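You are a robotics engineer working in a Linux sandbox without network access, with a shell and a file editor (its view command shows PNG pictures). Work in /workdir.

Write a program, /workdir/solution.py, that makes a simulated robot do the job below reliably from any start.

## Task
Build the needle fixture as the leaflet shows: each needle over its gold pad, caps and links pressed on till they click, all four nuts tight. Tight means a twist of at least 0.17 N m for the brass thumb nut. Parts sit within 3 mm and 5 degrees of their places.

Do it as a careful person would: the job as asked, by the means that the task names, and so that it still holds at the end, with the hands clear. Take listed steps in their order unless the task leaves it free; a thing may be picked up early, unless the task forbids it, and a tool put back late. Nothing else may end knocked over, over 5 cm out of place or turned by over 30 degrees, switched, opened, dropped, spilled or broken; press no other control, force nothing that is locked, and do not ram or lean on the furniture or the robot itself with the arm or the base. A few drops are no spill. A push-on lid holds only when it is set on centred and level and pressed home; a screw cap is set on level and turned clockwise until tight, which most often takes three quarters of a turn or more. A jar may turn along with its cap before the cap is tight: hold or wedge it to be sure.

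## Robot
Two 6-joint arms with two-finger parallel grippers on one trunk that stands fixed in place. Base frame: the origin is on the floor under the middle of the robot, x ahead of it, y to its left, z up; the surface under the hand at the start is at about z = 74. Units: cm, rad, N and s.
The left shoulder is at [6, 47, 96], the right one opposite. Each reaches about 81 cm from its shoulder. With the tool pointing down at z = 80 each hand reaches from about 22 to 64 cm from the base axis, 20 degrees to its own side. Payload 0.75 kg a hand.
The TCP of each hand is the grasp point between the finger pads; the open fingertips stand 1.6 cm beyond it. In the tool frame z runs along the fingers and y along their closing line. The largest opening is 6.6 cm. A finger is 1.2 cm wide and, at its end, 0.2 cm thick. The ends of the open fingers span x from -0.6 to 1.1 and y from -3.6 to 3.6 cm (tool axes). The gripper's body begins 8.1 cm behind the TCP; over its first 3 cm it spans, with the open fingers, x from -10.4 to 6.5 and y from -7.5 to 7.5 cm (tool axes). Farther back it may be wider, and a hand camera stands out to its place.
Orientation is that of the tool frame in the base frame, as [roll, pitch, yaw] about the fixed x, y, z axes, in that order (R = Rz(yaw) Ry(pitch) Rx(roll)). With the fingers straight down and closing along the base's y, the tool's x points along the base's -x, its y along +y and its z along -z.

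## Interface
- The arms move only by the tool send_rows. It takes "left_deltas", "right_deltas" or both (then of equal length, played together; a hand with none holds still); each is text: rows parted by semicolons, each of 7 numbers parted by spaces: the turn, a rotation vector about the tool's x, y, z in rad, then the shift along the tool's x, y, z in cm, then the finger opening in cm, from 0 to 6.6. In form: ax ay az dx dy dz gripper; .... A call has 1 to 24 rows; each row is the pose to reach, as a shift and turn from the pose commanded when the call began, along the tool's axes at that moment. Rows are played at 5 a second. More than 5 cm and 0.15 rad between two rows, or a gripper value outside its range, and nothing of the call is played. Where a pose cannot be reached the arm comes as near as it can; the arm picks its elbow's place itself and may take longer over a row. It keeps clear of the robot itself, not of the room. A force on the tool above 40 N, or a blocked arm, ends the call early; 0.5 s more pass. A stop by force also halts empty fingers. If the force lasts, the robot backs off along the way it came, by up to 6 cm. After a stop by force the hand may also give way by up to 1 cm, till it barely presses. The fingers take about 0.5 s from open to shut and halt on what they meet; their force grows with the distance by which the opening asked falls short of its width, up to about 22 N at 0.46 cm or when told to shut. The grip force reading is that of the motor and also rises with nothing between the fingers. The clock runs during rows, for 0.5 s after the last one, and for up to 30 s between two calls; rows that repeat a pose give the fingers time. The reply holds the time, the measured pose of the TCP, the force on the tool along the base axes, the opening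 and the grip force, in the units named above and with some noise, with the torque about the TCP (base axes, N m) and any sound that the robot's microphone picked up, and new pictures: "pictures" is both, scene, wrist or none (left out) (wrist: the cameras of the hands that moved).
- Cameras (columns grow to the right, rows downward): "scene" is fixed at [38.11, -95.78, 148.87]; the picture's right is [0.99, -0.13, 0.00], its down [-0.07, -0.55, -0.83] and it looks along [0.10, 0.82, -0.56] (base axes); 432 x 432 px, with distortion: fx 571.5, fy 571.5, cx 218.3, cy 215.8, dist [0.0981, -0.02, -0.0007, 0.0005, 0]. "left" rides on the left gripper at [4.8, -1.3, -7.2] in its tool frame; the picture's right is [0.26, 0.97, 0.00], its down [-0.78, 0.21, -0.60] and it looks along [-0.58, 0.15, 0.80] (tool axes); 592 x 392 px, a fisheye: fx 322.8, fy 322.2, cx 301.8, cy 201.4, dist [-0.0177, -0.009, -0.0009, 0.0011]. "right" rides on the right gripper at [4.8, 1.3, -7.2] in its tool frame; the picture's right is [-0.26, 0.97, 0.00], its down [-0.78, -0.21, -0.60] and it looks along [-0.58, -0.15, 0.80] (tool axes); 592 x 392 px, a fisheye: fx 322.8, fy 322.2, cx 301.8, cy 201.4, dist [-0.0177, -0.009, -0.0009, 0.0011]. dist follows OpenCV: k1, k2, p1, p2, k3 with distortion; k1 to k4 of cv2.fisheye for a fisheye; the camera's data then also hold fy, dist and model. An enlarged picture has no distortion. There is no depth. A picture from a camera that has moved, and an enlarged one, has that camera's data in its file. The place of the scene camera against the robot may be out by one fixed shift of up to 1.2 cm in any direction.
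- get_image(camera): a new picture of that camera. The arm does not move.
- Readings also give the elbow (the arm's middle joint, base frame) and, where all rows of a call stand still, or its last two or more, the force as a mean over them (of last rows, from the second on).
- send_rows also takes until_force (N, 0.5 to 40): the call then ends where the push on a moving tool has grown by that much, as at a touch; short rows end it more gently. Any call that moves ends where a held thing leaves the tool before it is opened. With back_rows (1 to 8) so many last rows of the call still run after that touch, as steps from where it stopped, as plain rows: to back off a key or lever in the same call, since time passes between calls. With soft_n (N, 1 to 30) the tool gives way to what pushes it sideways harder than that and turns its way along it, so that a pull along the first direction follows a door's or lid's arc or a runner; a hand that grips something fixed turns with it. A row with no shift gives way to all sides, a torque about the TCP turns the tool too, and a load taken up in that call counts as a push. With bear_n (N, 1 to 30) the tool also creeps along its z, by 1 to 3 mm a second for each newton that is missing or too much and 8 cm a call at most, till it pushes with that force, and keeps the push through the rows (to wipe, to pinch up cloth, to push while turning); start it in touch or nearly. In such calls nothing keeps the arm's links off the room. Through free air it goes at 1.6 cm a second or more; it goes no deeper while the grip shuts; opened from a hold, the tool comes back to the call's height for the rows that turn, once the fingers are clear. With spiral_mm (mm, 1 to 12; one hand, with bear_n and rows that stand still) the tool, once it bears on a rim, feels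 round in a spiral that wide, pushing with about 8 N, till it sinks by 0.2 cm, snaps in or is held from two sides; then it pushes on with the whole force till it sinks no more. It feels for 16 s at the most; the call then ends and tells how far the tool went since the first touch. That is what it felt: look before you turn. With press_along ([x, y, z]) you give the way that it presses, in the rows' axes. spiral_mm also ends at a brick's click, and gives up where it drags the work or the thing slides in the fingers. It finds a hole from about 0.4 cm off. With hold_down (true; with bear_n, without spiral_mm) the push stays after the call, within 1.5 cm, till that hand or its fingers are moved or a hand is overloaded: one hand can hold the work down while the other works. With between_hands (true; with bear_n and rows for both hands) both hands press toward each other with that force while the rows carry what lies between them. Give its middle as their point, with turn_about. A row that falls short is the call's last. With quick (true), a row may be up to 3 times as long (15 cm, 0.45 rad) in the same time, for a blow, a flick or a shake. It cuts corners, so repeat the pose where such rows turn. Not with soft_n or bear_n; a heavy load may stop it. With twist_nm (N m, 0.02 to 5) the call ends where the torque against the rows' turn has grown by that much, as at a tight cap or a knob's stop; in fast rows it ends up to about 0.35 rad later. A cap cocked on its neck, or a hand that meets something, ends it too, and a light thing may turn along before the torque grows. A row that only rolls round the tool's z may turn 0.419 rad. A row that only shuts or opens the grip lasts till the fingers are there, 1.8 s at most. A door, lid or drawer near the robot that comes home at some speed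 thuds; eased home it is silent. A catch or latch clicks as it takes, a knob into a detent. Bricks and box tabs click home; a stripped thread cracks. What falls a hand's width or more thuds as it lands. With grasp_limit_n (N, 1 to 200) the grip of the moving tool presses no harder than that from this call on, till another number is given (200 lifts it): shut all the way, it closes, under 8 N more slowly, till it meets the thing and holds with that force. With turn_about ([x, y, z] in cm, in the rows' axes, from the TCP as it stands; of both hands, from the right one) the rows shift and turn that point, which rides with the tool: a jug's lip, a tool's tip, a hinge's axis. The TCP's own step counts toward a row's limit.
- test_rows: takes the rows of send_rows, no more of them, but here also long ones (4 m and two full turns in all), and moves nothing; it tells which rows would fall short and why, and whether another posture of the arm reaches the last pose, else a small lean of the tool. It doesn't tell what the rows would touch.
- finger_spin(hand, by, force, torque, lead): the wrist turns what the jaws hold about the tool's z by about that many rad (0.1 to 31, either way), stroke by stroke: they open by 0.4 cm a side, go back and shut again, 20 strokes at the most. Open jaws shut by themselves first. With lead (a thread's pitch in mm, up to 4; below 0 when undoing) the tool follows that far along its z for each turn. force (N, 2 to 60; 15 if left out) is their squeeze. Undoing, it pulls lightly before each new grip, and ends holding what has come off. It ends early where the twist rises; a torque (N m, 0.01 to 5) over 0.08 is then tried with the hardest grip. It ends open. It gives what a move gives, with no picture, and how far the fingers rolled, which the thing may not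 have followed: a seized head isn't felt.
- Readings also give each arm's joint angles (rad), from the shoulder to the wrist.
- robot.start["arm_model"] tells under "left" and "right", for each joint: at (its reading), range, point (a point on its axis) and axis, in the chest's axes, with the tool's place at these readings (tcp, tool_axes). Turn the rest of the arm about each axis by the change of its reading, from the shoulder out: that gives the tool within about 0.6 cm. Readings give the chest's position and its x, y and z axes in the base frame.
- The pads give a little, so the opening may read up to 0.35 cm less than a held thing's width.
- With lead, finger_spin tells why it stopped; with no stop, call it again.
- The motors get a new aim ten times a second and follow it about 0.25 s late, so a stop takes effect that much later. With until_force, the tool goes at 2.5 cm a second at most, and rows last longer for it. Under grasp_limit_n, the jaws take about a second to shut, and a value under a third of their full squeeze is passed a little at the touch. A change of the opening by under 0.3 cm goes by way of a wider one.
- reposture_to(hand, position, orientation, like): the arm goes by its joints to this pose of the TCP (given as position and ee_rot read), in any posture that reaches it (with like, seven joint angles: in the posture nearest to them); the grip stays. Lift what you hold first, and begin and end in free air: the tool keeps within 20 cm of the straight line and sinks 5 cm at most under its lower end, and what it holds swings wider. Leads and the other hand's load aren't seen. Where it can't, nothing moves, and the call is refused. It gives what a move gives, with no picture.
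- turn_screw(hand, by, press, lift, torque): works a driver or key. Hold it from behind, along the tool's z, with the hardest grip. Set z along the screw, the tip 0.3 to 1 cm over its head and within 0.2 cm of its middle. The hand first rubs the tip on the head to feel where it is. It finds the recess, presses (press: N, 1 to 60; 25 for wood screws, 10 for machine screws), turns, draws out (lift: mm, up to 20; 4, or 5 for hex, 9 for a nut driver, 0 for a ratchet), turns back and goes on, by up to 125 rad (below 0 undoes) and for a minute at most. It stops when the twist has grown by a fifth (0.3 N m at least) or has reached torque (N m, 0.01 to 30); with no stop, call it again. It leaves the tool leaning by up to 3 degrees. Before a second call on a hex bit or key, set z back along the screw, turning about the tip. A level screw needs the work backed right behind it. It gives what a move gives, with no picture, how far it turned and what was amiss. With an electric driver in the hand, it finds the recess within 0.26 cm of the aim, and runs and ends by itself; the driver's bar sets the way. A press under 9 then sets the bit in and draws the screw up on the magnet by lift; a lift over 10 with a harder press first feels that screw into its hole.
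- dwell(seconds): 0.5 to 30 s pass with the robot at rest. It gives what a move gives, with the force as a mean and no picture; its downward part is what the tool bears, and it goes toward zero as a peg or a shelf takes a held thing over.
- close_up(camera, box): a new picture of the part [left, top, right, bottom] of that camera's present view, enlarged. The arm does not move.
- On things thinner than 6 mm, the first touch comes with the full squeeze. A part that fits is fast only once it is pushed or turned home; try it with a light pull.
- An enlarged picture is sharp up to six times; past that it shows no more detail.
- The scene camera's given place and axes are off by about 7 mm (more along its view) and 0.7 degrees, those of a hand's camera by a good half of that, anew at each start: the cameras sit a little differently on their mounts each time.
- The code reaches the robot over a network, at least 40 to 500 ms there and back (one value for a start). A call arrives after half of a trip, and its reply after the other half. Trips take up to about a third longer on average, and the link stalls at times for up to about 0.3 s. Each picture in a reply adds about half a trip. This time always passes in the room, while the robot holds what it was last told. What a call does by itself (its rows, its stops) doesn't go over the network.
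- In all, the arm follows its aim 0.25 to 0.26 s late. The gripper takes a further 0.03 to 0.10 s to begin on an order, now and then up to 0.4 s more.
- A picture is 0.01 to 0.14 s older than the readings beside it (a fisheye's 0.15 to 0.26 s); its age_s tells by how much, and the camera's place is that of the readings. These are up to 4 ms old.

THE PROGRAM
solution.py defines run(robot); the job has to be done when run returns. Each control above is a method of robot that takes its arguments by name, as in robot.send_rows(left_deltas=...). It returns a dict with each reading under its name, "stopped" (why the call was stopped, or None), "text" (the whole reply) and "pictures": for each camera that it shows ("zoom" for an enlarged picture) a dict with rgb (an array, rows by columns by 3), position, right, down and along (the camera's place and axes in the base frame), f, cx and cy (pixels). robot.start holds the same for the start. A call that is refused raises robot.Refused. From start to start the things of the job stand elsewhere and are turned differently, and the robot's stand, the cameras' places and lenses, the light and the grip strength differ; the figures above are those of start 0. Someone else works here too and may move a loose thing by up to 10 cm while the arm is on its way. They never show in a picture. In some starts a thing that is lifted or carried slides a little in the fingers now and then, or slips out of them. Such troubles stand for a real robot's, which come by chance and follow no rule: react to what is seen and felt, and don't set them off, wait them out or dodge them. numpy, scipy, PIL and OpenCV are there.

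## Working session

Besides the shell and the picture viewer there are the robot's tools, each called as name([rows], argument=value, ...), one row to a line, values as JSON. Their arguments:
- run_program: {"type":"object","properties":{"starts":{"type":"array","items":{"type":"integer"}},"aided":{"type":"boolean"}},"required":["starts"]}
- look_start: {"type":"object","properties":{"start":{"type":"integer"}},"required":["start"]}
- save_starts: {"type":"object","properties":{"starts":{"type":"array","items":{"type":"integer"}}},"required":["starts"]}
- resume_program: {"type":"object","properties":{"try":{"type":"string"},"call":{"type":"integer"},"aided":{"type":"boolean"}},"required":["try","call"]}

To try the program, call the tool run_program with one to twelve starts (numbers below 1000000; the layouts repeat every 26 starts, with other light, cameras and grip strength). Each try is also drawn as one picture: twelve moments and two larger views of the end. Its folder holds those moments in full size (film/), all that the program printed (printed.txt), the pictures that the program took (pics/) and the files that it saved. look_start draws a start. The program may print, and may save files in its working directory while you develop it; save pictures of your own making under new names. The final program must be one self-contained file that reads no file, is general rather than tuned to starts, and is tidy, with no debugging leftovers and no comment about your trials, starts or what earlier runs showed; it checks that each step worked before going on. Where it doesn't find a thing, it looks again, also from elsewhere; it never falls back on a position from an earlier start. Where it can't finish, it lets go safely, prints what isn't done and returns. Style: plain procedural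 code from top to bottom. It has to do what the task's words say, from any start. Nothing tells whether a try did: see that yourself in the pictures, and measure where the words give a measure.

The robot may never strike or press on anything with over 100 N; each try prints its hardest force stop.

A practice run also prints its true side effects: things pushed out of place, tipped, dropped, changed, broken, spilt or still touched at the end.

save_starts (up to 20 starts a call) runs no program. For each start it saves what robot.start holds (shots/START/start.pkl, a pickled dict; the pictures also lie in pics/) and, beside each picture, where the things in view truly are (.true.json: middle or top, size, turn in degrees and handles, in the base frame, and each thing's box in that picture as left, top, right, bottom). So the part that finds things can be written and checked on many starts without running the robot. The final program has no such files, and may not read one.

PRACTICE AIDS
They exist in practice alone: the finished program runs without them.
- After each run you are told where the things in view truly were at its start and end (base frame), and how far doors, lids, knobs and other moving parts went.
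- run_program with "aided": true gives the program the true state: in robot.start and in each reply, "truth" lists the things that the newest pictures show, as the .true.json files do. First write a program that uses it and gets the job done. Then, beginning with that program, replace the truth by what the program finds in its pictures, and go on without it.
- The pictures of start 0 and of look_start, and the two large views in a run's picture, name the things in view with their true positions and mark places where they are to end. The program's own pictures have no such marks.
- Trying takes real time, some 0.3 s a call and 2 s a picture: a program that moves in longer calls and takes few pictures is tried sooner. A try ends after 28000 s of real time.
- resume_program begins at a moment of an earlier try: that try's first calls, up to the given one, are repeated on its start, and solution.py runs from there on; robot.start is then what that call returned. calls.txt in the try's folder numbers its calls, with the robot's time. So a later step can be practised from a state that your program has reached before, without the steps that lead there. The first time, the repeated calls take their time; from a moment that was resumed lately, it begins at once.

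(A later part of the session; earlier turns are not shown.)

View /workdir/pics/m.png

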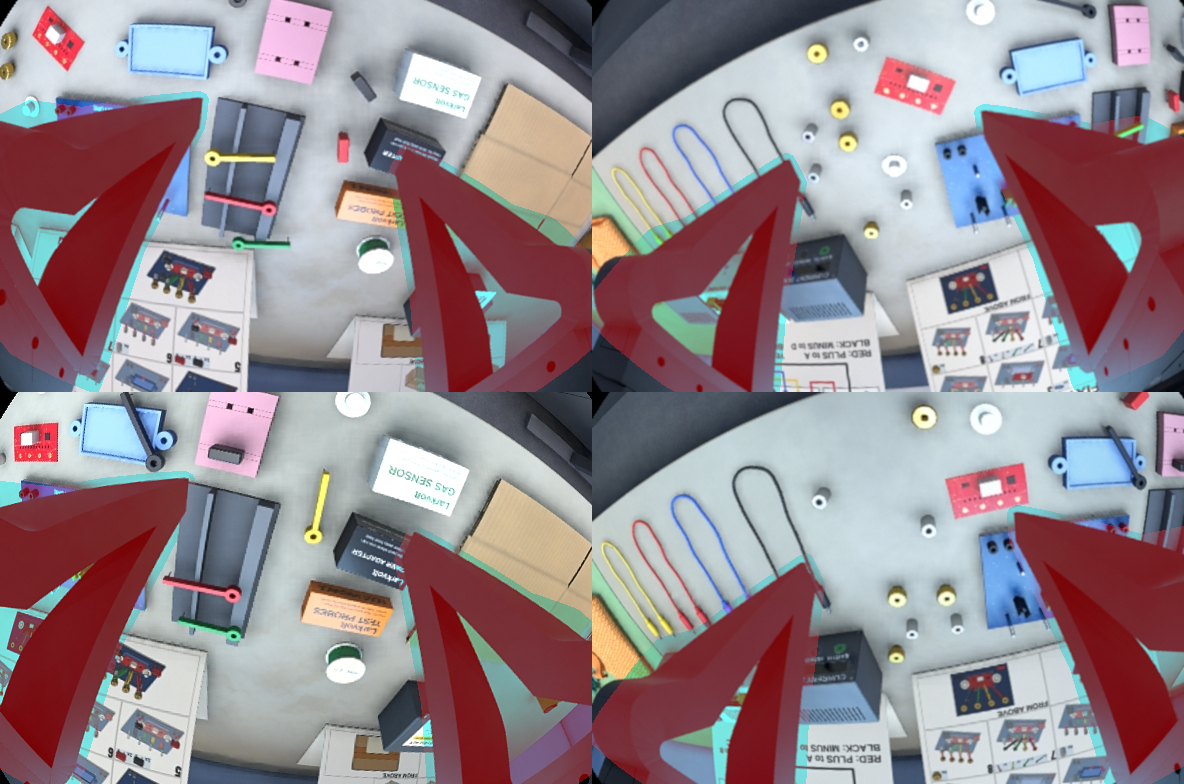

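```bash
cd /workdir; ls; ls src dev runs; wc -l src/*.py; cat dev/build.sh dev/hook.py
```

```text
__pycache__
dev
pics
runs
shots
solution.py
src
start0
dev:
a1.py
a10.py
a11.py
a12.py
a13.py
a14.py
a2.py
a3.py
a4.py
a5.py
a6.py
a7.py
a8.py
a9.py
ba1.pkl
ba2.pkl
build.sh
e1.py
e2.py
e3.py
e4.py
e5.py
e6.py
e7.py
e8.py
e9.py
hook.py
kin.pkl
lib0.py
sol.py
t1.py
vis.py

runs:
002_start0
003_start0
004_start0
005_start0
006_start17
007_start17
008_start12
008_start17
009_start12
009_start17
009_start3
010_start0
010_start11
010_start3
011_start1
011_start2
011_start7

src:
00_head.py
05_dots.py
10_geom.py
20_arm.py
30_camera.py
40_calibrate.py
   31 src/00_head.py
   19 src/05_dots.py
   89 src/10_geom.py
  189 src/20_arm.py
   89 src/30_camera.py
  181 src/40_calibrate.py
  598 total
#!/bin/bash
# usage: build.sh [test file]
cd /workdir
if [ -n "$1" ]; then cat src/*.py dev/hook.py dev/$1 > solution.py; else cat src/*.py > solution.py; fi
cat src/*.py > dev/sol.py
python3 -m py_compile solution.py


import pickle, time
np.set_printoptions(precision=3, suppress=True, linewidth=160)
LOG = []
_look = look
def look(robot, arm, *a, **k):
    view = _look(robot, arm, *a, **k)
    rec = {x: y for x, y in view.items() if x not in ("smooth", "rgb")}
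    rec.update(jpg=cv2.imencode(".png", view["rgb"][:, :, ::-1])[1], side=arm["side"], tag=TAG[0], n=len(LOG))
    view["n"] = len(LOG)
    LOG.append(rec)
    return view
TAG = [""]
def dump(**k):
    pickle.dump(dict(views=LOG, **k), open("log.pkl", "wb"))
```

```bash
cd /workdir; cat src/00_head.py src/10_geom.py src/20_arm.py
```

```text
"""Builds the needle fixture.  Lengths are in cm and angles in rad."""
import cv2
import numpy as np
from numpy.linalg import inv
from scipy.spatial import cKDTree
from scipy.spatial.transform import Rotation

# The arms.
JOINTS = [0, 1, 3, 4, 5, 6]
OPEN = 6.6
TIP_IN_TOOL = (0.3, 0.0, 1.6)
LAG_LOW = np.array([-2.5, -0.66, -13.0, -3.0, -4.0, -2.5]) / 1000
LAG_HIGH = np.array([2.5, -0.1, -3.0, 3.0, 3.0, 2.5]) / 1000
ERROR_SPREAD = np.array([0.015, 0.01, 0.02, 0.05, 0.05, 0.05, 0.7, 0.7, 0.7, 0.006, 0.006, 0.006,
                         0.7, 0.7, 0.4, 0.006, 0.006, 0.003, 0.004, 0.006, 0.006])
ARM_NOISE = np.repeat([0.02, 0.001], 3)
# One finger, from the middle of its tip's inner edge: its outline, and solids that hold it.
FINGER_OUTLINE = [[0.495, 0.018, 0.018], [-0.495, 0.0, -0.018], [0.486, 0.175, 0.049],
                  [1.123, 1.51, -3.1], [-1.601, 0.307, -3.1]]
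FINGER_HULLS = [
    [[0.5, 0, 0], [-0.5, 0, 0], [0.5, 0.18, 0.05], [-0.5, 0.18, 0.05], [1.35, 0.4, -4.2], [1.35, 2.0, -4.2],
     [-2.0, 0.4, -4.2], [-2.0, 2.0, -4.2]],
    [[1.5, 0.4, -4.2], [1.5, 3.0, -4.2], [-2.0, 0.4, -4.2], [-2.0, 3.0, -4.2], [2.0, 0.4, -7.5], [2.0, 3.0, -7.5],
     [-3.0, 0.6, -7.5], [-3.0, 3.0, -7.5]],
]
EDGE_SLOPE = 0.6

# The bench and the base.
TABLE = 74.0
PLATE_TOP = TABLE + 1.0
PLATE_HALF = np.array([7.5, 10.0])


# ---------------------------------------------------------------- geometry

def rot(vector):
    return cv2.Rodrigues(np.asarray(vector, float))[0]


def rot_z(angle):
    return rot([0, 0, angle])


def rot_vector(R):
    return Rotation.from_matrix(R).as_rotvec()


def frame(p=(0, 0, 0), R=None):
    T = np.eye(4)
    T[:3, 3] = p
    if R is not None:
        T[:3, :3] = R
    return T


def flat_frame(x, y, z, yaw=0.0):
    return frame((x, y, z), rot_z(yaw))


def step_frame(x):
    """The frame that shifts by x[:3] and turns by x[3:6]."""
    return frame(x[:3], rot(x[3:6]))


def frame_step(T):
    return np.r_[T[:3, 3], rot_vector(T[:3, :3])]


def shifted(T, shift):
    return frame(T[:3, 3] + shift, T[:3, :3])


def raised(T, height):
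    return shifted(T, np.array([0, 0, height]))


def apply(T, points):
    return np.asarray(points, float) @ T[:3, :3].T + T[:3, 3]


def yaw_of(T):
    return np.arctan2(T[1, 0], T[0, 0])


def lean_of(T):
    return np.arccos(np.clip(T[2, 2], -1, 1))


def wrap(angle):
    return (angle + np.pi) % (2 * np.pi) - np.pi


def squared_up(R):
    u, _, v = np.linalg.svd(np.asarray(R, float))
    return u @ v


def blend(A, B, t):
    turn = rot_vector(A[:3, :3].T @ B[:3, :3])
    return frame(A[:3, 3] + t * (B[:3, 3] - A[:3, 3]), A[:3, :3] @ rot(t * turn))


def hand_frame(tip, yaw=0.0, lean=0.0):
    """Fingertips at tip, pointing down and leaning forward along the heading yaw."""
    return frame(tip, rot_z(yaw) @ rot([0, -lean, 0]) @ np.diag([-1.0, 1.0, -1.0]))


def solve(residual, x, rounds=4, step=1e-5):
    """Gauss-Newton; gives the solution and its information matrix."""
    x = np.array(x, float)
    for _ in range(rounds):
        r = residual(x)
        J = np.array([(residual(x + step * e) - r) / step for e in np.eye(len(x))]).T
        x = x - np.linalg.lstsq(J, r, rcond=None)[0]
    return x, J.T @ J


def softened(r, scale):
    """Residuals whose squares sum to Cauchy's robust loss."""
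    return np.sign(r) * scale * np.sqrt(np.log1p((r / scale) ** 2))


# ---------------------------------------------------------------- arm model

def new_arm(robot, side):
    start = robot.start
    model = start["arm_model"][side]
    chest = np.array(start["chest position"], float)
    axes = np.array(model["axis"], float)[JOINTS]
    tool = frame(np.array(model["tcp"]) + chest, squared_up(np.transpose(model["tool_axes"])))
    picture = start["pictures"][side]
    arm = {
        "side": side, "sign": 1 if side == "left" else -1,
        "zero": np.array(model["at"])[JOINTS], "range": np.array(model["range"])[JOINTS],
        "points": np.array(model["point"])[JOINTS] + chest,
        "axes": axes / np.linalg.norm(axes, axis=1, keepdims=True),
        "tool": tool, "aim": tool, "q": np.array(model["at"])[JOINTS], "grip": OPEN,
        "lens": {key: picture[key] for key in ("f", "fy", "cx", "cy", "dist", "model")},
        "size": picture["rgb"].shape[1::-1],
        "mounts": [inv(tool) @ picture_frame(picture)],
        "errors": np.zeros(len(ERROR_SPREAD)), "sights": [], "trim": np.zeros(6),
        "reply": start, "held": None,
    }
    arm["mount"] = arm["mounts"][0]
    arm["tip"] = inv(arm["mount"]) @ frame(TIP_IN_TOOL)
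    return arm


def picture_frame(picture):
    axes = np.transpose([picture["right"], picture["down"], picture["along"]])
    return frame(picture["position"], squared_up(axes))


def forward(arm, q):
    """The tool's frame as the motors read it, and its Jacobian."""
    R, t = np.eye(3), np.zeros(3)
    axes, points = np.empty((6, 3)), np.empty((6, 3))
    for j, turn in enumerate(q - arm["zero"]):
        axis, point = arm["axes"][j], arm["points"][j]
        axes[j], points[j] = R @ axis, R @ point + t
        Q = rot(axis * turn)
        t, R = t + R @ (point - Q @ point), R @ Q
    T = frame(t, R) @ arm["tool"]
    return T, np.r_[np.cross(axes, T[:3, 3] - points).T, axes.T]


def true_camera(arm, q, errors=None):
    """The camera's true frame: joint offsets, sag, the camera's mount and the arm's foot."""
    e = arm["errors"] if errors is None else errors
    T, J = forward(arm, q + e[:6])
    sag = J @ (np.r_[0, e[17:21], 0] * J[2] / 30)
    T = frame(T[:3, 3] + sag[:3], rot(sag[3:]) @ T[:3, :3])
    lean = rot([e[15], e[16], 0])
    shoulder = arm["points"][1]
    return frame(shoulder - lean @ shoulder + e[12:15], lean) @ T @ step_frame(e[6:12]) @ arm["mount"]


def true_tip(arm, q=None):
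    """The frame midway between the fingertips, with the tool's axes."""
    return true_camera(arm, arm["q"] if q is None else q) @ arm["tip"]


def first_guess(arm, T):
    """Joint angles for a tool frame, elbow up, from the lengths of the links."""
    shoulder, elbow, wrist = arm["points"][[1, 2, 4]]
    upper, fore = np.linalg.norm(elbow - shoulder), np.linalg.norm(wrist - elbow)
    reach = T[:3, 3] - T[:3, 2] * np.linalg.norm(arm["tool"][:3, 3] - wrist) - shoulder
    span = np.linalg.norm(reach)
    bend = (span ** 2 - upper ** 2 - fore ** 2) / (2 * upper * fore)
    if abs(bend) >= 0.995:
        return None
    bend = np.arccos(bend)
    upper_tilt = np.arccos(reach[2] / span) - np.arctan2(fore * np.sin(bend), upper + fore * np.cos(bend))
    offset = np.arccos((elbow - shoulder)[2] / upper) - arm["zero"][1]
    heading = np.arctan2(reach[1], reach[0])
    q = np.array([heading * arm["axes"][0, 2], upper_tilt - offset, bend + offset, 0, 0, 0])
    local = rot([0, np.pi / 2 - q[1] - q[2], 0]) @ rot_z(-heading) @ T[:3, 2]
    q[4] = np.arccos(np.clip(local[0], -1, 1))
    q[3] = arm["sign"] * np.arctan2(-local[1], -local[2])
    T0, J = forward(arm, q)
    q[5] = rot_vector(T[:3, :3] @ T0[:3, :3].T) @ J[3:, 5]
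    return q


def read_joints(arm, T, q):
    """Joint angles near q at which the motors read the tool frame T."""
    for _ in range(3):
        T0, J = forward(arm, q)
        q = q + np.linalg.solve(J, np.r_[T[:3, 3] - T0[:3, 3], rot_vector(T[:3, :3] @ T0[:3, :3].T)])
    return q


def joints_for(arm, tip, near=None):
    """Joint readings that truly put the fingertips at the frame tip, or None."""
    q = first_guess(arm, tip @ inv(arm["mount"] @ arm["tip"])) if near is None else near
    for _ in range(12 if q is not None else 0):
        T = true_tip(arm, q)
        tool, J = forward(arm, q)
        turn = rot_vector(tip[:3, :3] @ T[:3, :3].T)
        shift = tip[:3, 3] - T[:3, 3] - np.cross(turn, T[:3, 3] - tool[:3, 3])
        change = np.linalg.lstsq(J, np.r_[shift, turn], rcond=None)[0]
        q = q + change * min(1.0, 0.3 / (np.abs(change).max() + 1e-9))
        if np.abs(change).max() < 1e-4:
            return q
    return None


def margin_of(arm, q):
    """How far the joints are from their stops and from a straight elbow or wrist, in rad."""
    if q is None:
        return -1.0
    stops = np.minimum(q - arm["range"][:, 0], arm["range"][:, 1] - q) - [0, 0.01, 0, 0, 0.05, 0.08]
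    return min(stops.min(), q[2] - 0.55, q[4] - 0.3, 1.9 - abs(q[3]))


# ---------------------------------------------------------------- moving

def take_reply(arm, reply):
    side = arm["side"]
    tool = frame(reply[side + "_position"], Rotation.from_euler("xyz", reply[side + "_ee_rot"]).as_matrix())
    q = np.array(reply[side + "_joint angles"])[JOINTS]
    T, J = forward(arm, q)
    miss = np.r_[tool[:3, 3] - T[:3, 3], rot_vector(tool[:3, :3] @ T[:3, :3].T), np.zeros(6)]
    weight = np.repeat([100, 1500, 1000, 1000], 3)
    arm["q"] = q + np.linalg.lstsq(np.r_[J, np.eye(6)] * weight[:, None], miss * weight, rcond=None)[0]
    arm["reply"] = reply
    arm["width"] = reply[side + "_grip_width"]


def lags(arm, q):
    """By how much each joint's command leads it when it moves toward less and toward more."""
    reach = abs(forward(arm, q)[1][2, 1])
    low, high = LAG_LOW.copy(), LAG_HIGH.copy()
    low[1], high[1] = low[1] * reach, high[1] * reach
    return low + arm["trim"], high + arm["trim"]


def lead(arm, q, way):
    """The command that makes the joints pass q; way runs from -1 to 1 for each."""
    low, high = lags(arm, q)
    return q + (low + high) / 2 + way * (high - low) / 2


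def play(robot, arm, commands, grip=None, **options):
    """Sends joint commands as rows; grip is one opening or one for each row."""
    grips = np.broadcast_to(arm["grip"] if grip is None else grip, len(commands))
    for first in range(0, len(commands), 24):
        rows = []
        for q, opening in zip(commands[first:first + 24], grips[first:]):
            step = frame_step(inv(arm["aim"]) @ forward(arm, q)[0])
            rows.append(np.r_[step[3:].round(3), step[:3].round(2), round(float(opening), 2)])
        text = ";".join(" ".join("%.3f" % value for value in row) for row in rows)
        reply = robot.send_rows(**{arm["side"] + "_deltas": text}, pictures="none", **options)
        arm["aim"] = arm["aim"] @ frame(rows[-1][3:6], rot(rows[-1][:3]))
        arm["grip"] = rows[-1][6]
        take_reply(arm, reply)
        if reply["stopped"]:
            return reply["stopped"]
    return None


def take_command(robot, arm, q):
    """Commands a pose outright, so that the rows that follow start from a known one."""
    T = forward(arm, lead(arm, q, 0))[0]
    angles = Rotation.from_matrix(T[:3, :3]).as_euler("xyz")
    reply = robot.reposture_to(hand=arm["side"], position=T[:3, 3].tolist(), orientation=angles.tolist(),
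                               like=np.insert(q, 2, 0).tolist())
    arm["aim"] = T
    take_reply(arm, reply)


def commands_along(arm, path, stride, swing=0.13):
    """Rows through the joint path, no longer than stride (cm) and swing (rad)."""
    out = []
    for a, b in zip(path, path[1:]):
        frames = [forward(arm, a + (b - a) * t)[0] for t in np.linspace(0, 1, 5)]
        steps = np.array([frame_step(inv(A) @ B) for A, B in zip(frames, frames[1:])])
        shift, turn = np.linalg.norm(steps[:, :3], axis=1).max(), np.linalg.norm(steps[:, 3:], axis=1).max()
        count = int(np.ceil(max(4 * shift / stride, 4 * turn / swing, 1e-6)))
        way = np.clip((b - a) / 0.002, -1, 1)
        out += [lead(arm, a + (b - a) * (i + 1) / count, way) for i in range(count)]
    return out


def follow(robot, arm, path, stride=3.0, grip=None, rest=1):
    """Moves from where the arm is through the joint path, and eases off at its end."""
    commands = commands_along(arm, [arm["q"]] + list(path), stride)
    eased = (commands[-1] + lead(arm, path[-1], 0)) / 2
    return play(robot, arm, commands + commands[-1:] + [eased] * rest, grip)
```

```bash
cd /workdir; head -c 600 src/05_dots.py; cat src/30_camera.py src/40_calibrate.py
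```

```text
# Solder dots printed on the base, in hundredths of a cm from its middle.
DOTS = np.reshape([
    -689, 462, -615, -29, -600, -382, -572, 622, -565, 133, -556, 20, -545, -93, -532, 502, -515,
    -110, -512, 50, -482, -11, -473, -237, -472, -544, -466, 940, -465, -344, -435, 48, -422, -695,
    -416, 62, -406, -455, -390, -572, -378, 778, -357, -866, -342, -4, -336, -800, -333, 382, -329,
    121, -328, -354, -326, -456, -319, -375, -304, -839, -304, -623, -298, 792, -295, -28, -255,
    703, -245, 26, -231, 538, -219, -186, -213, -940, -205, -396, -204, 410, -199, 435, -198, -252,
    -197, -

# ---------------------------------------------------------------- pictures

def project(view, points):
    """Pixels of points given in the frame in which view["frame"] is the camera."""
    T = view["frame"]
    X = (np.atleast_2d(points) - T[:3, 3]) @ T[:3, :3]
    if view.get("model") == "fisheye":
        radius = np.hypot(X[:, 0], X[:, 1]) + 1e-9
        angle = np.arctan2(radius, X[:, 2])
        bent = np.polyval(np.r_[view["dist"][::-1], 1], np.minimum(angle, 1.3) ** 2) * angle
        plane = X[:, :2] * (bent / radius)[:, None]
    else:
        plane = X[:, :2] / np.maximum(X[:, 2:], 1e-3)
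    return plane * [view["f"], view.get("fy", view["f"])] + [view["cx"], view["cy"]]


def seen_from(view, T):
    return dict(view, frame=T)


def inside(view, pixels, border=4):
    height, width = view["rgb"].shape[:2]
    return (pixels.min(axis=-1) > border) & (pixels[..., 0] < width - border) & (pixels[..., 1] < height - border)


def sample(image, pixels):
    pixels = np.clip(pixels, -1e4, 1e4).astype(np.float32)
    return cv2.remap(image, pixels[..., 0], pixels[..., 1], cv2.INTER_LINEAR, borderMode=cv2.BORDER_REPLICATE)


def look(robot, arm, points=None, least=50):
    """A picture from the hand's camera, enlarged to hold the given points."""
    if points is None:
        picture = robot.get_image(camera=arm["side"])["pictures"][arm["side"]]
    else:
        pixels = project(dict(arm["lens"], frame=true_camera(arm, arm["q"])), points)
        size = np.array(arm["size"])
        pixels = np.clip(pixels, 0, size)
        half = np.clip(np.ptp(pixels, axis=0).max() / 2, least, size.min() / 2 - 1)
        middle = np.clip((pixels.min(axis=0) + pixels.max(axis=0)) / 2, half, size - half)
        box = np.r_[middle - half, middle + half].round().astype(int).tolist()
        picture = robot.close_up(camera=arm["side"], box=box)["pictures"]["zoom"]
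    read = picture_frame(picture)
    if len(arm["mounts"]) < 8:
        arm["mounts"].append(inv(forward(arm, arm["q"])[0]) @ read)
        arm["mount"] = frame(np.median([T[:3, 3] for T in arm["mounts"]], axis=0),
                             squared_up(sum(T[:3, :3] for T in arm["mounts"])))
    arm["q"] = read_joints(arm, read @ inv(arm["mount"]), arm["q"])
    view = {key: picture[key] for key in ("rgb", "f", "fy", "cx", "cy", "dist", "model") if key in picture}
    view.update(read=read, q=arm["q"], frame=true_camera(arm, arm["q"]), tip=arm["tip"], width=arm["width"],
                smooth=cv2.GaussianBlur(picture["rgb"].astype(np.float32), (0, 0), 0.8))
    return view


def from_above(view, low, high, z, scale):
    """The picture laid on the level plane at z; rows run along x and columns along y."""
    x, y = np.meshgrid(np.arange(low[0], high[0], 1 / scale), np.arange(low[1], high[1], 1 / scale), indexing="ij")
    pixels = project(view, np.c_[x.ravel(), y.ravel(), np.full(x.size, z)]).reshape(x.shape + (2,))
    return sample(view["rgb"], pixels), pixels


def line(a, b, spacing=0.15, trim=0.06):
    """Points along an edge, each with its direction."""
    a, b = np.array(a, float), np.array(b, float)
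    length = np.linalg.norm(b - a)
    t = np.linspace(trim / length, 1 - trim / length, max(2, int(length / spacing)))[:, None]
    return np.c_[a + (b - a) * t, np.tile((b - a) / length, (len(t), 1))]


def find_edges(view, edges, reach):
    """For each model point, the best edge in the picture within reach pixels across it."""
    pixels = project(view, edges[:, :3])
    along = project(view, edges[:, :3] + 0.01 * edges[:, 3:]) - pixels
    along /= np.linalg.norm(along, axis=1, keepdims=True) + 1e-12
    across = np.c_[-along[:, 1], along[:, 0]]
    offsets = np.arange(-reach - 2, reach + 2.1, 0.5)
    spots = pixels[:, None] + offsets[:, None] * across[:, None]
    profile = sum(sample(view["smooth"], spots + k * along[:, None]) for k in (-1.5, 0, 1.5)) / 3
    slope = np.linalg.norm(profile[:, 4:] - profile[:, :-4], axis=2) / np.sqrt(40 + profile[:, 2:-2].mean(axis=2))
    offsets, middle = offsets[3:-3], slope[:, 1:-1]
    peak = (middle >= slope[:, 2:]) & (middle > slope[:, :-2])
    best = (np.sqrt(middle) * peak * np.exp(-0.5 * (offsets / reach) ** 2)).argmax(axis=1)
    rows = np.arange(len(best))
    before, top, after = slope[rows, best], slope[rows, best + 1], slope[rows, best + 2]
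    offset = offsets[best] + 0.25 * (after - before) / (2 * top - before - after + 1e-6) * peak[rows, best]
    found = peak[rows, best] & (top > EDGE_SLOPE) & inside(view, pixels)
    return pixels + offset[:, None] * across, across, found


# ---------------------------------------------------------------- the base as a measure

def find_dots(view, scale=30):
    """Bright dots on the blue plate, for a view whose frame is given in the base's axes."""
    low, high = -PLATE_HALF - 1.5, PLATE_HALF + 1.5
    image, pixels = from_above(view, low, high, 0, scale)
    light = image[..., 0] * np.float32(0.6) + image[..., 1] * np.float32(0.4)
    blob = cv2.GaussianBlur(light, (0, 0), 1.5) - cv2.GaussianBlur(light, (0, 0), 3.5)
    light = cv2.GaussianBlur(light, (0, 0), 1.2)
    ring = cv2.circle(np.zeros((13, 13), np.uint8), (6, 6), 6, 1, 1)
    ground = cv2.medianBlur(image, 15).astype(int)
    dot = ((blob == cv2.dilate(blob, np.ones((5, 5)))) & (blob > 2) & (light - cv2.dilate(light, ring) > 6)
           & (ground[..., 2] > ground[..., 0] + 15) & inside(view, pixels))
    i, j = np.nonzero(dot[1:-1, 1:-1])
    i, j = i + 1, j + 1
    di = (blob[i + 1, j] - blob[i - 1, j]) / (4 * blob[i, j] - 2 * blob[i + 1, j] - 2 * blob[i - 1, j] + 1e-6)
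    dj = (blob[i, j + 1] - blob[i, j - 1]) / (4 * blob[i, j] - 2 * blob[i, j + 1] - 2 * blob[i, j - 1] + 1e-6)
    points = np.c_[low[0] + (i + di) / scale, low[1] + (j + dj) / scale, np.zeros(len(i))]
    return points, project(view, points)


def match_dots(points, slack, turns, scales):
    """The pairs of seen and printed dots that most agree on one shift."""
    best = (np.zeros(0, int), np.zeros(0, int))
    middle = points.mean(axis=0)
    for turn in turns:
        for scale in scales:
            shifts = (DOTS[None] - (scale * (points - middle) @ rot_z(turn).T + middle)[:, None])[..., :2]
            i, j = np.nonzero(np.abs(shifts).max(axis=2) < slack)
            if len(i) <= len(best[0]):
                continue
            tree = cKDTree(shifts[i, j])
            agree = tree.query_ball_point(tree.data[tree.query_ball_point(tree.data, 0.13, return_length=True).argmax()], 0.16)
            if len(agree) > len(best[0]):
                best = (i[agree], j[agree])
    return best


def sight_plate(view, plate, rough=False):
    """The camera's frame in the base's axes, measured from the dots, with its information; or None."""
    prior = T = inv(plate) @ view["frame"]
    spread = np.repeat([2.0, 0.08] if rough else [0.5, 0.01], 3)
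    points, pixels = find_dots(seen_from(view, T))
    if len(points) < 6:
        return None
    if rough:
        i, j = match_dots(points, 3.0, np.radians(np.arange(-9, 9.1, 1.5)), (0.92, 0.96, 1.0, 1.04, 1.08))
    else:
        i, j = match_dots(points, 0.7, np.radians([0, -1, 1]), (1.0,))
    for tolerance in (0.3, 0.2, 0.12, 0.08) if rough else (0.15, 0.08):
        if len(i) < 6:
            return None
        def miss(x):
            moved = T @ step_frame(x)
            error = project(seen_from(view, moved), DOTS[j]) - pixels[i]
            return np.r_[softened(error.ravel(), 1.0) / 0.3, frame_step(inv(prior) @ moved) / spread]
        x, information = solve(miss, np.zeros(6))
        T = T @ step_frame(x)
        points, pixels = find_dots(seen_from(view, T)) if rough else (points, pixels)
        if not len(points):
            return None
        gaps = np.linalg.norm(project(seen_from(view, T), DOTS)[None] - pixels[:, None], axis=2)
        size = view["f"] / np.linalg.norm(points - T[:3, 3], axis=1)
        i = np.nonzero(gaps.min(axis=1) < tolerance * size)[0]
        j = gaps.argmin(axis=1)[i]
    if len(i) < (18 if rough else 7):
        return None
    return {"frame": T, "information": information, "count": len(i), "read": view["read"], "q": view["q"]}


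def refit(bench, arm, move_plate):
    """Fits the arm's errors, and the base's place if asked, to all the arm's sights of the base."""
    plate = bench["plate"]
    sights = arm["sights"][:12] + arm["sights"][12:][-12:]
    joints = [read_joints(arm, s["read"] @ inv(arm["mount"]), s["q"]) for s in sights]
    weights = [np.linalg.cholesky(inv(inv(s["information"]) + np.diag(ARM_NOISE ** 2))).T for s in sights]
    count = len(ERROR_SPREAD)

    def placed(x):
        return plate @ flat_frame(x[count], x[count + 1], 0, x[count + 2])

    def miss(x):
        parts = [x[:count] / ERROR_SPREAD, x[count:] / (3.0 if move_plate else 1e-4)]
        for sight, q, weight in zip(sights, joints, weights):
            where = placed(x) if sight["plate"] is plate else sight["plate"]
            parts.append(softened(weight @ frame_step(inv(where @ sight["frame"]) @ true_camera(arm, q, x[:count])), 6.0))
        return np.concatenate(parts)

    x, _ = solve(miss, np.r_[arm["errors"], 0, 0, 0], rounds=4 if len(sights) < 5 else 2)
    arm["errors"] = x[:count]
    plate[:] = placed(x)


def find_plate(views):
    """The base's rough frame: the place and turn at which a plate covers the most blue."""
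    low, high, scale = np.array([20, -50]), np.array([85, 50]), 2
    blue = 0
    for view in views:
        image, pixels = from_above(view, low, high, PLATE_TOP, scale)
        r, g, b = image.astype(int).transpose(2, 0, 1)
        usable = inside(view, pixels) & ~behind_fingers(view, pixels)
        blue = blue + usable * np.where((b > 1.6 * r + 10) & (b > 1.15 * g), 1.0, -0.4)
    blue = np.clip(blue, -0.4, 1).astype(np.float32)
    best = (0.3, None)
    for yaw in np.radians(np.arange(-88, 90, 4)):
        x, y = np.mgrid[-30:31, -30:31] / scale
        local = np.abs(np.stack([x, y], axis=2) @ rot_z(yaw)[:2, :2])
        within = (local < PLATE_HALF).all(axis=2)
        rim = (local < PLATE_HALF + 1.5).all(axis=2) & ~within
        score = cv2.filter2D(blue, -1, ((within * 1.0 - rim) / within.sum()).astype(np.float32))
        if score.max() > best[0]:
            i, j = np.unravel_index(score.argmax(), score.shape)
            best = (score.max(), flat_frame(low[0] + i / scale, low[1] + j / scale, PLATE_TOP, yaw))
    return best[1]


def plate_corners(plate, extra=0.0, z=0.0):
    x, y = PLATE_HALF + extra
    return apply(plate, [[x, y, z], [-x, y, z], [-x, -y, z], [x, -y, z]])


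# ---------------------------------------------------------------- the fingers as a measure

def finger_points(points, side, width):
    return np.array(points) * [1, side, 1] + [0, side * width / 2, 0]


def behind_fingers(view, pixels, grow=0.12):
    """Which pixels the hand's own fingers cover."""
    if "fingers" not in view:
        mask = np.zeros(view["rgb"].shape[:2], np.uint8)
        own = seen_from(view, inv(view["tip"]))
        for side in (-1, 1):
            for hull in FINGER_HULLS:
                corners = finger_points(hull, side, view["width"])
                cloud = (corners[:, None] + np.linspace(0, 1, 6)[:, None, None, None] * (corners - corners[:, None]))
                outline = cv2.convexHull(np.clip(project(own, cloud.reshape(-1, 3)), -4000, 4000).astype(np.int32))
                cv2.fillConvexPoly(mask, outline, 1)
        view["fingers"] = cv2.distanceTransform(1 - mask, cv2.DIST_L2, 3)
    return sample(view["fingers"], pixels.reshape(1, -1, 2) if pixels.ndim < 3 else pixels).reshape(pixels.shape[:-1]) < 2 + grow * view["f"] / 10


def measure_fingers(arm, view):
    """Finds the fingertips' frame against the camera from the outline of the open fingers."""
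    edges = []
    for side in (-1, 1):
        near, far, outer, back, front = finger_points(FINGER_OUTLINE, side, view["width"])
        edges += [line(near, far, 0.06), line(outer, (outer + back) / 2, 0.08), line(far, front, 0.12)]
    edges = np.concatenate(edges)
    nominal = inv(frame(TIP_IN_TOOL)) @ arm["mount"]
    dark = cv2.GaussianBlur(np.log(view["smooth"].mean(axis=2) + 10), (0, 0), 3.0)
    centres = np.array([finger_points([[0, 0.3, -1.0]], np.sign(e[1]), view["width"])[0] for e in edges])

    def contrast(shift):
        own = seen_from(view, shifted(nominal, shift))
        pixels = project(own, edges[:, :3])
        along = project(own, edges[:, :3] + 0.01 * edges[:, 3:]) - pixels
        across = along[:, ::-1] * [-1, 1] / np.linalg.norm(along, axis=1, keepdims=True)
        across *= np.sign(((pixels - project(own, centres)) * across).sum(axis=1))[:, None]
        sides = sample(dark, np.array([pixels + 5 * across, pixels - 5 * across]))
        return np.clip(sides[0] - sides[1], -0.7, 0.7).mean()

    grid = np.mgrid[-1.2:1.3:0.2, -1.0:1.1:0.2, -1.5:1.6:0.25].reshape(3, -1).T
    T = shifted(nominal, max(grid, key=contrast))
    for reach in (14, 8, 4, 2):
        pixels, across, found = find_edges(seen_from(view, T), edges, reach)

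        def miss(x):
            moved = step_frame(x) @ T
            error = ((project(seen_from(view, moved), edges[found, :3]) - pixels[found]) * across[found]).sum(axis=1)
            off = np.r_[moved[:3, 3] - nominal[:3, 3], rot_vector(moved[:3, :3] @ nominal[:3, :3].T)]
            return np.r_[softened(error, reach / 4), off / np.repeat([0.6, 0.005], 3)]

        x, _ = solve(miss, np.zeros(6))
        share = (np.abs(miss(x)[:-6]) < 0.6).sum() / len(edges)
        T = step_frame(x) @ T
    if share > 0.6:
        arm["tip"] = inv(T)
    return share > 0.6
```

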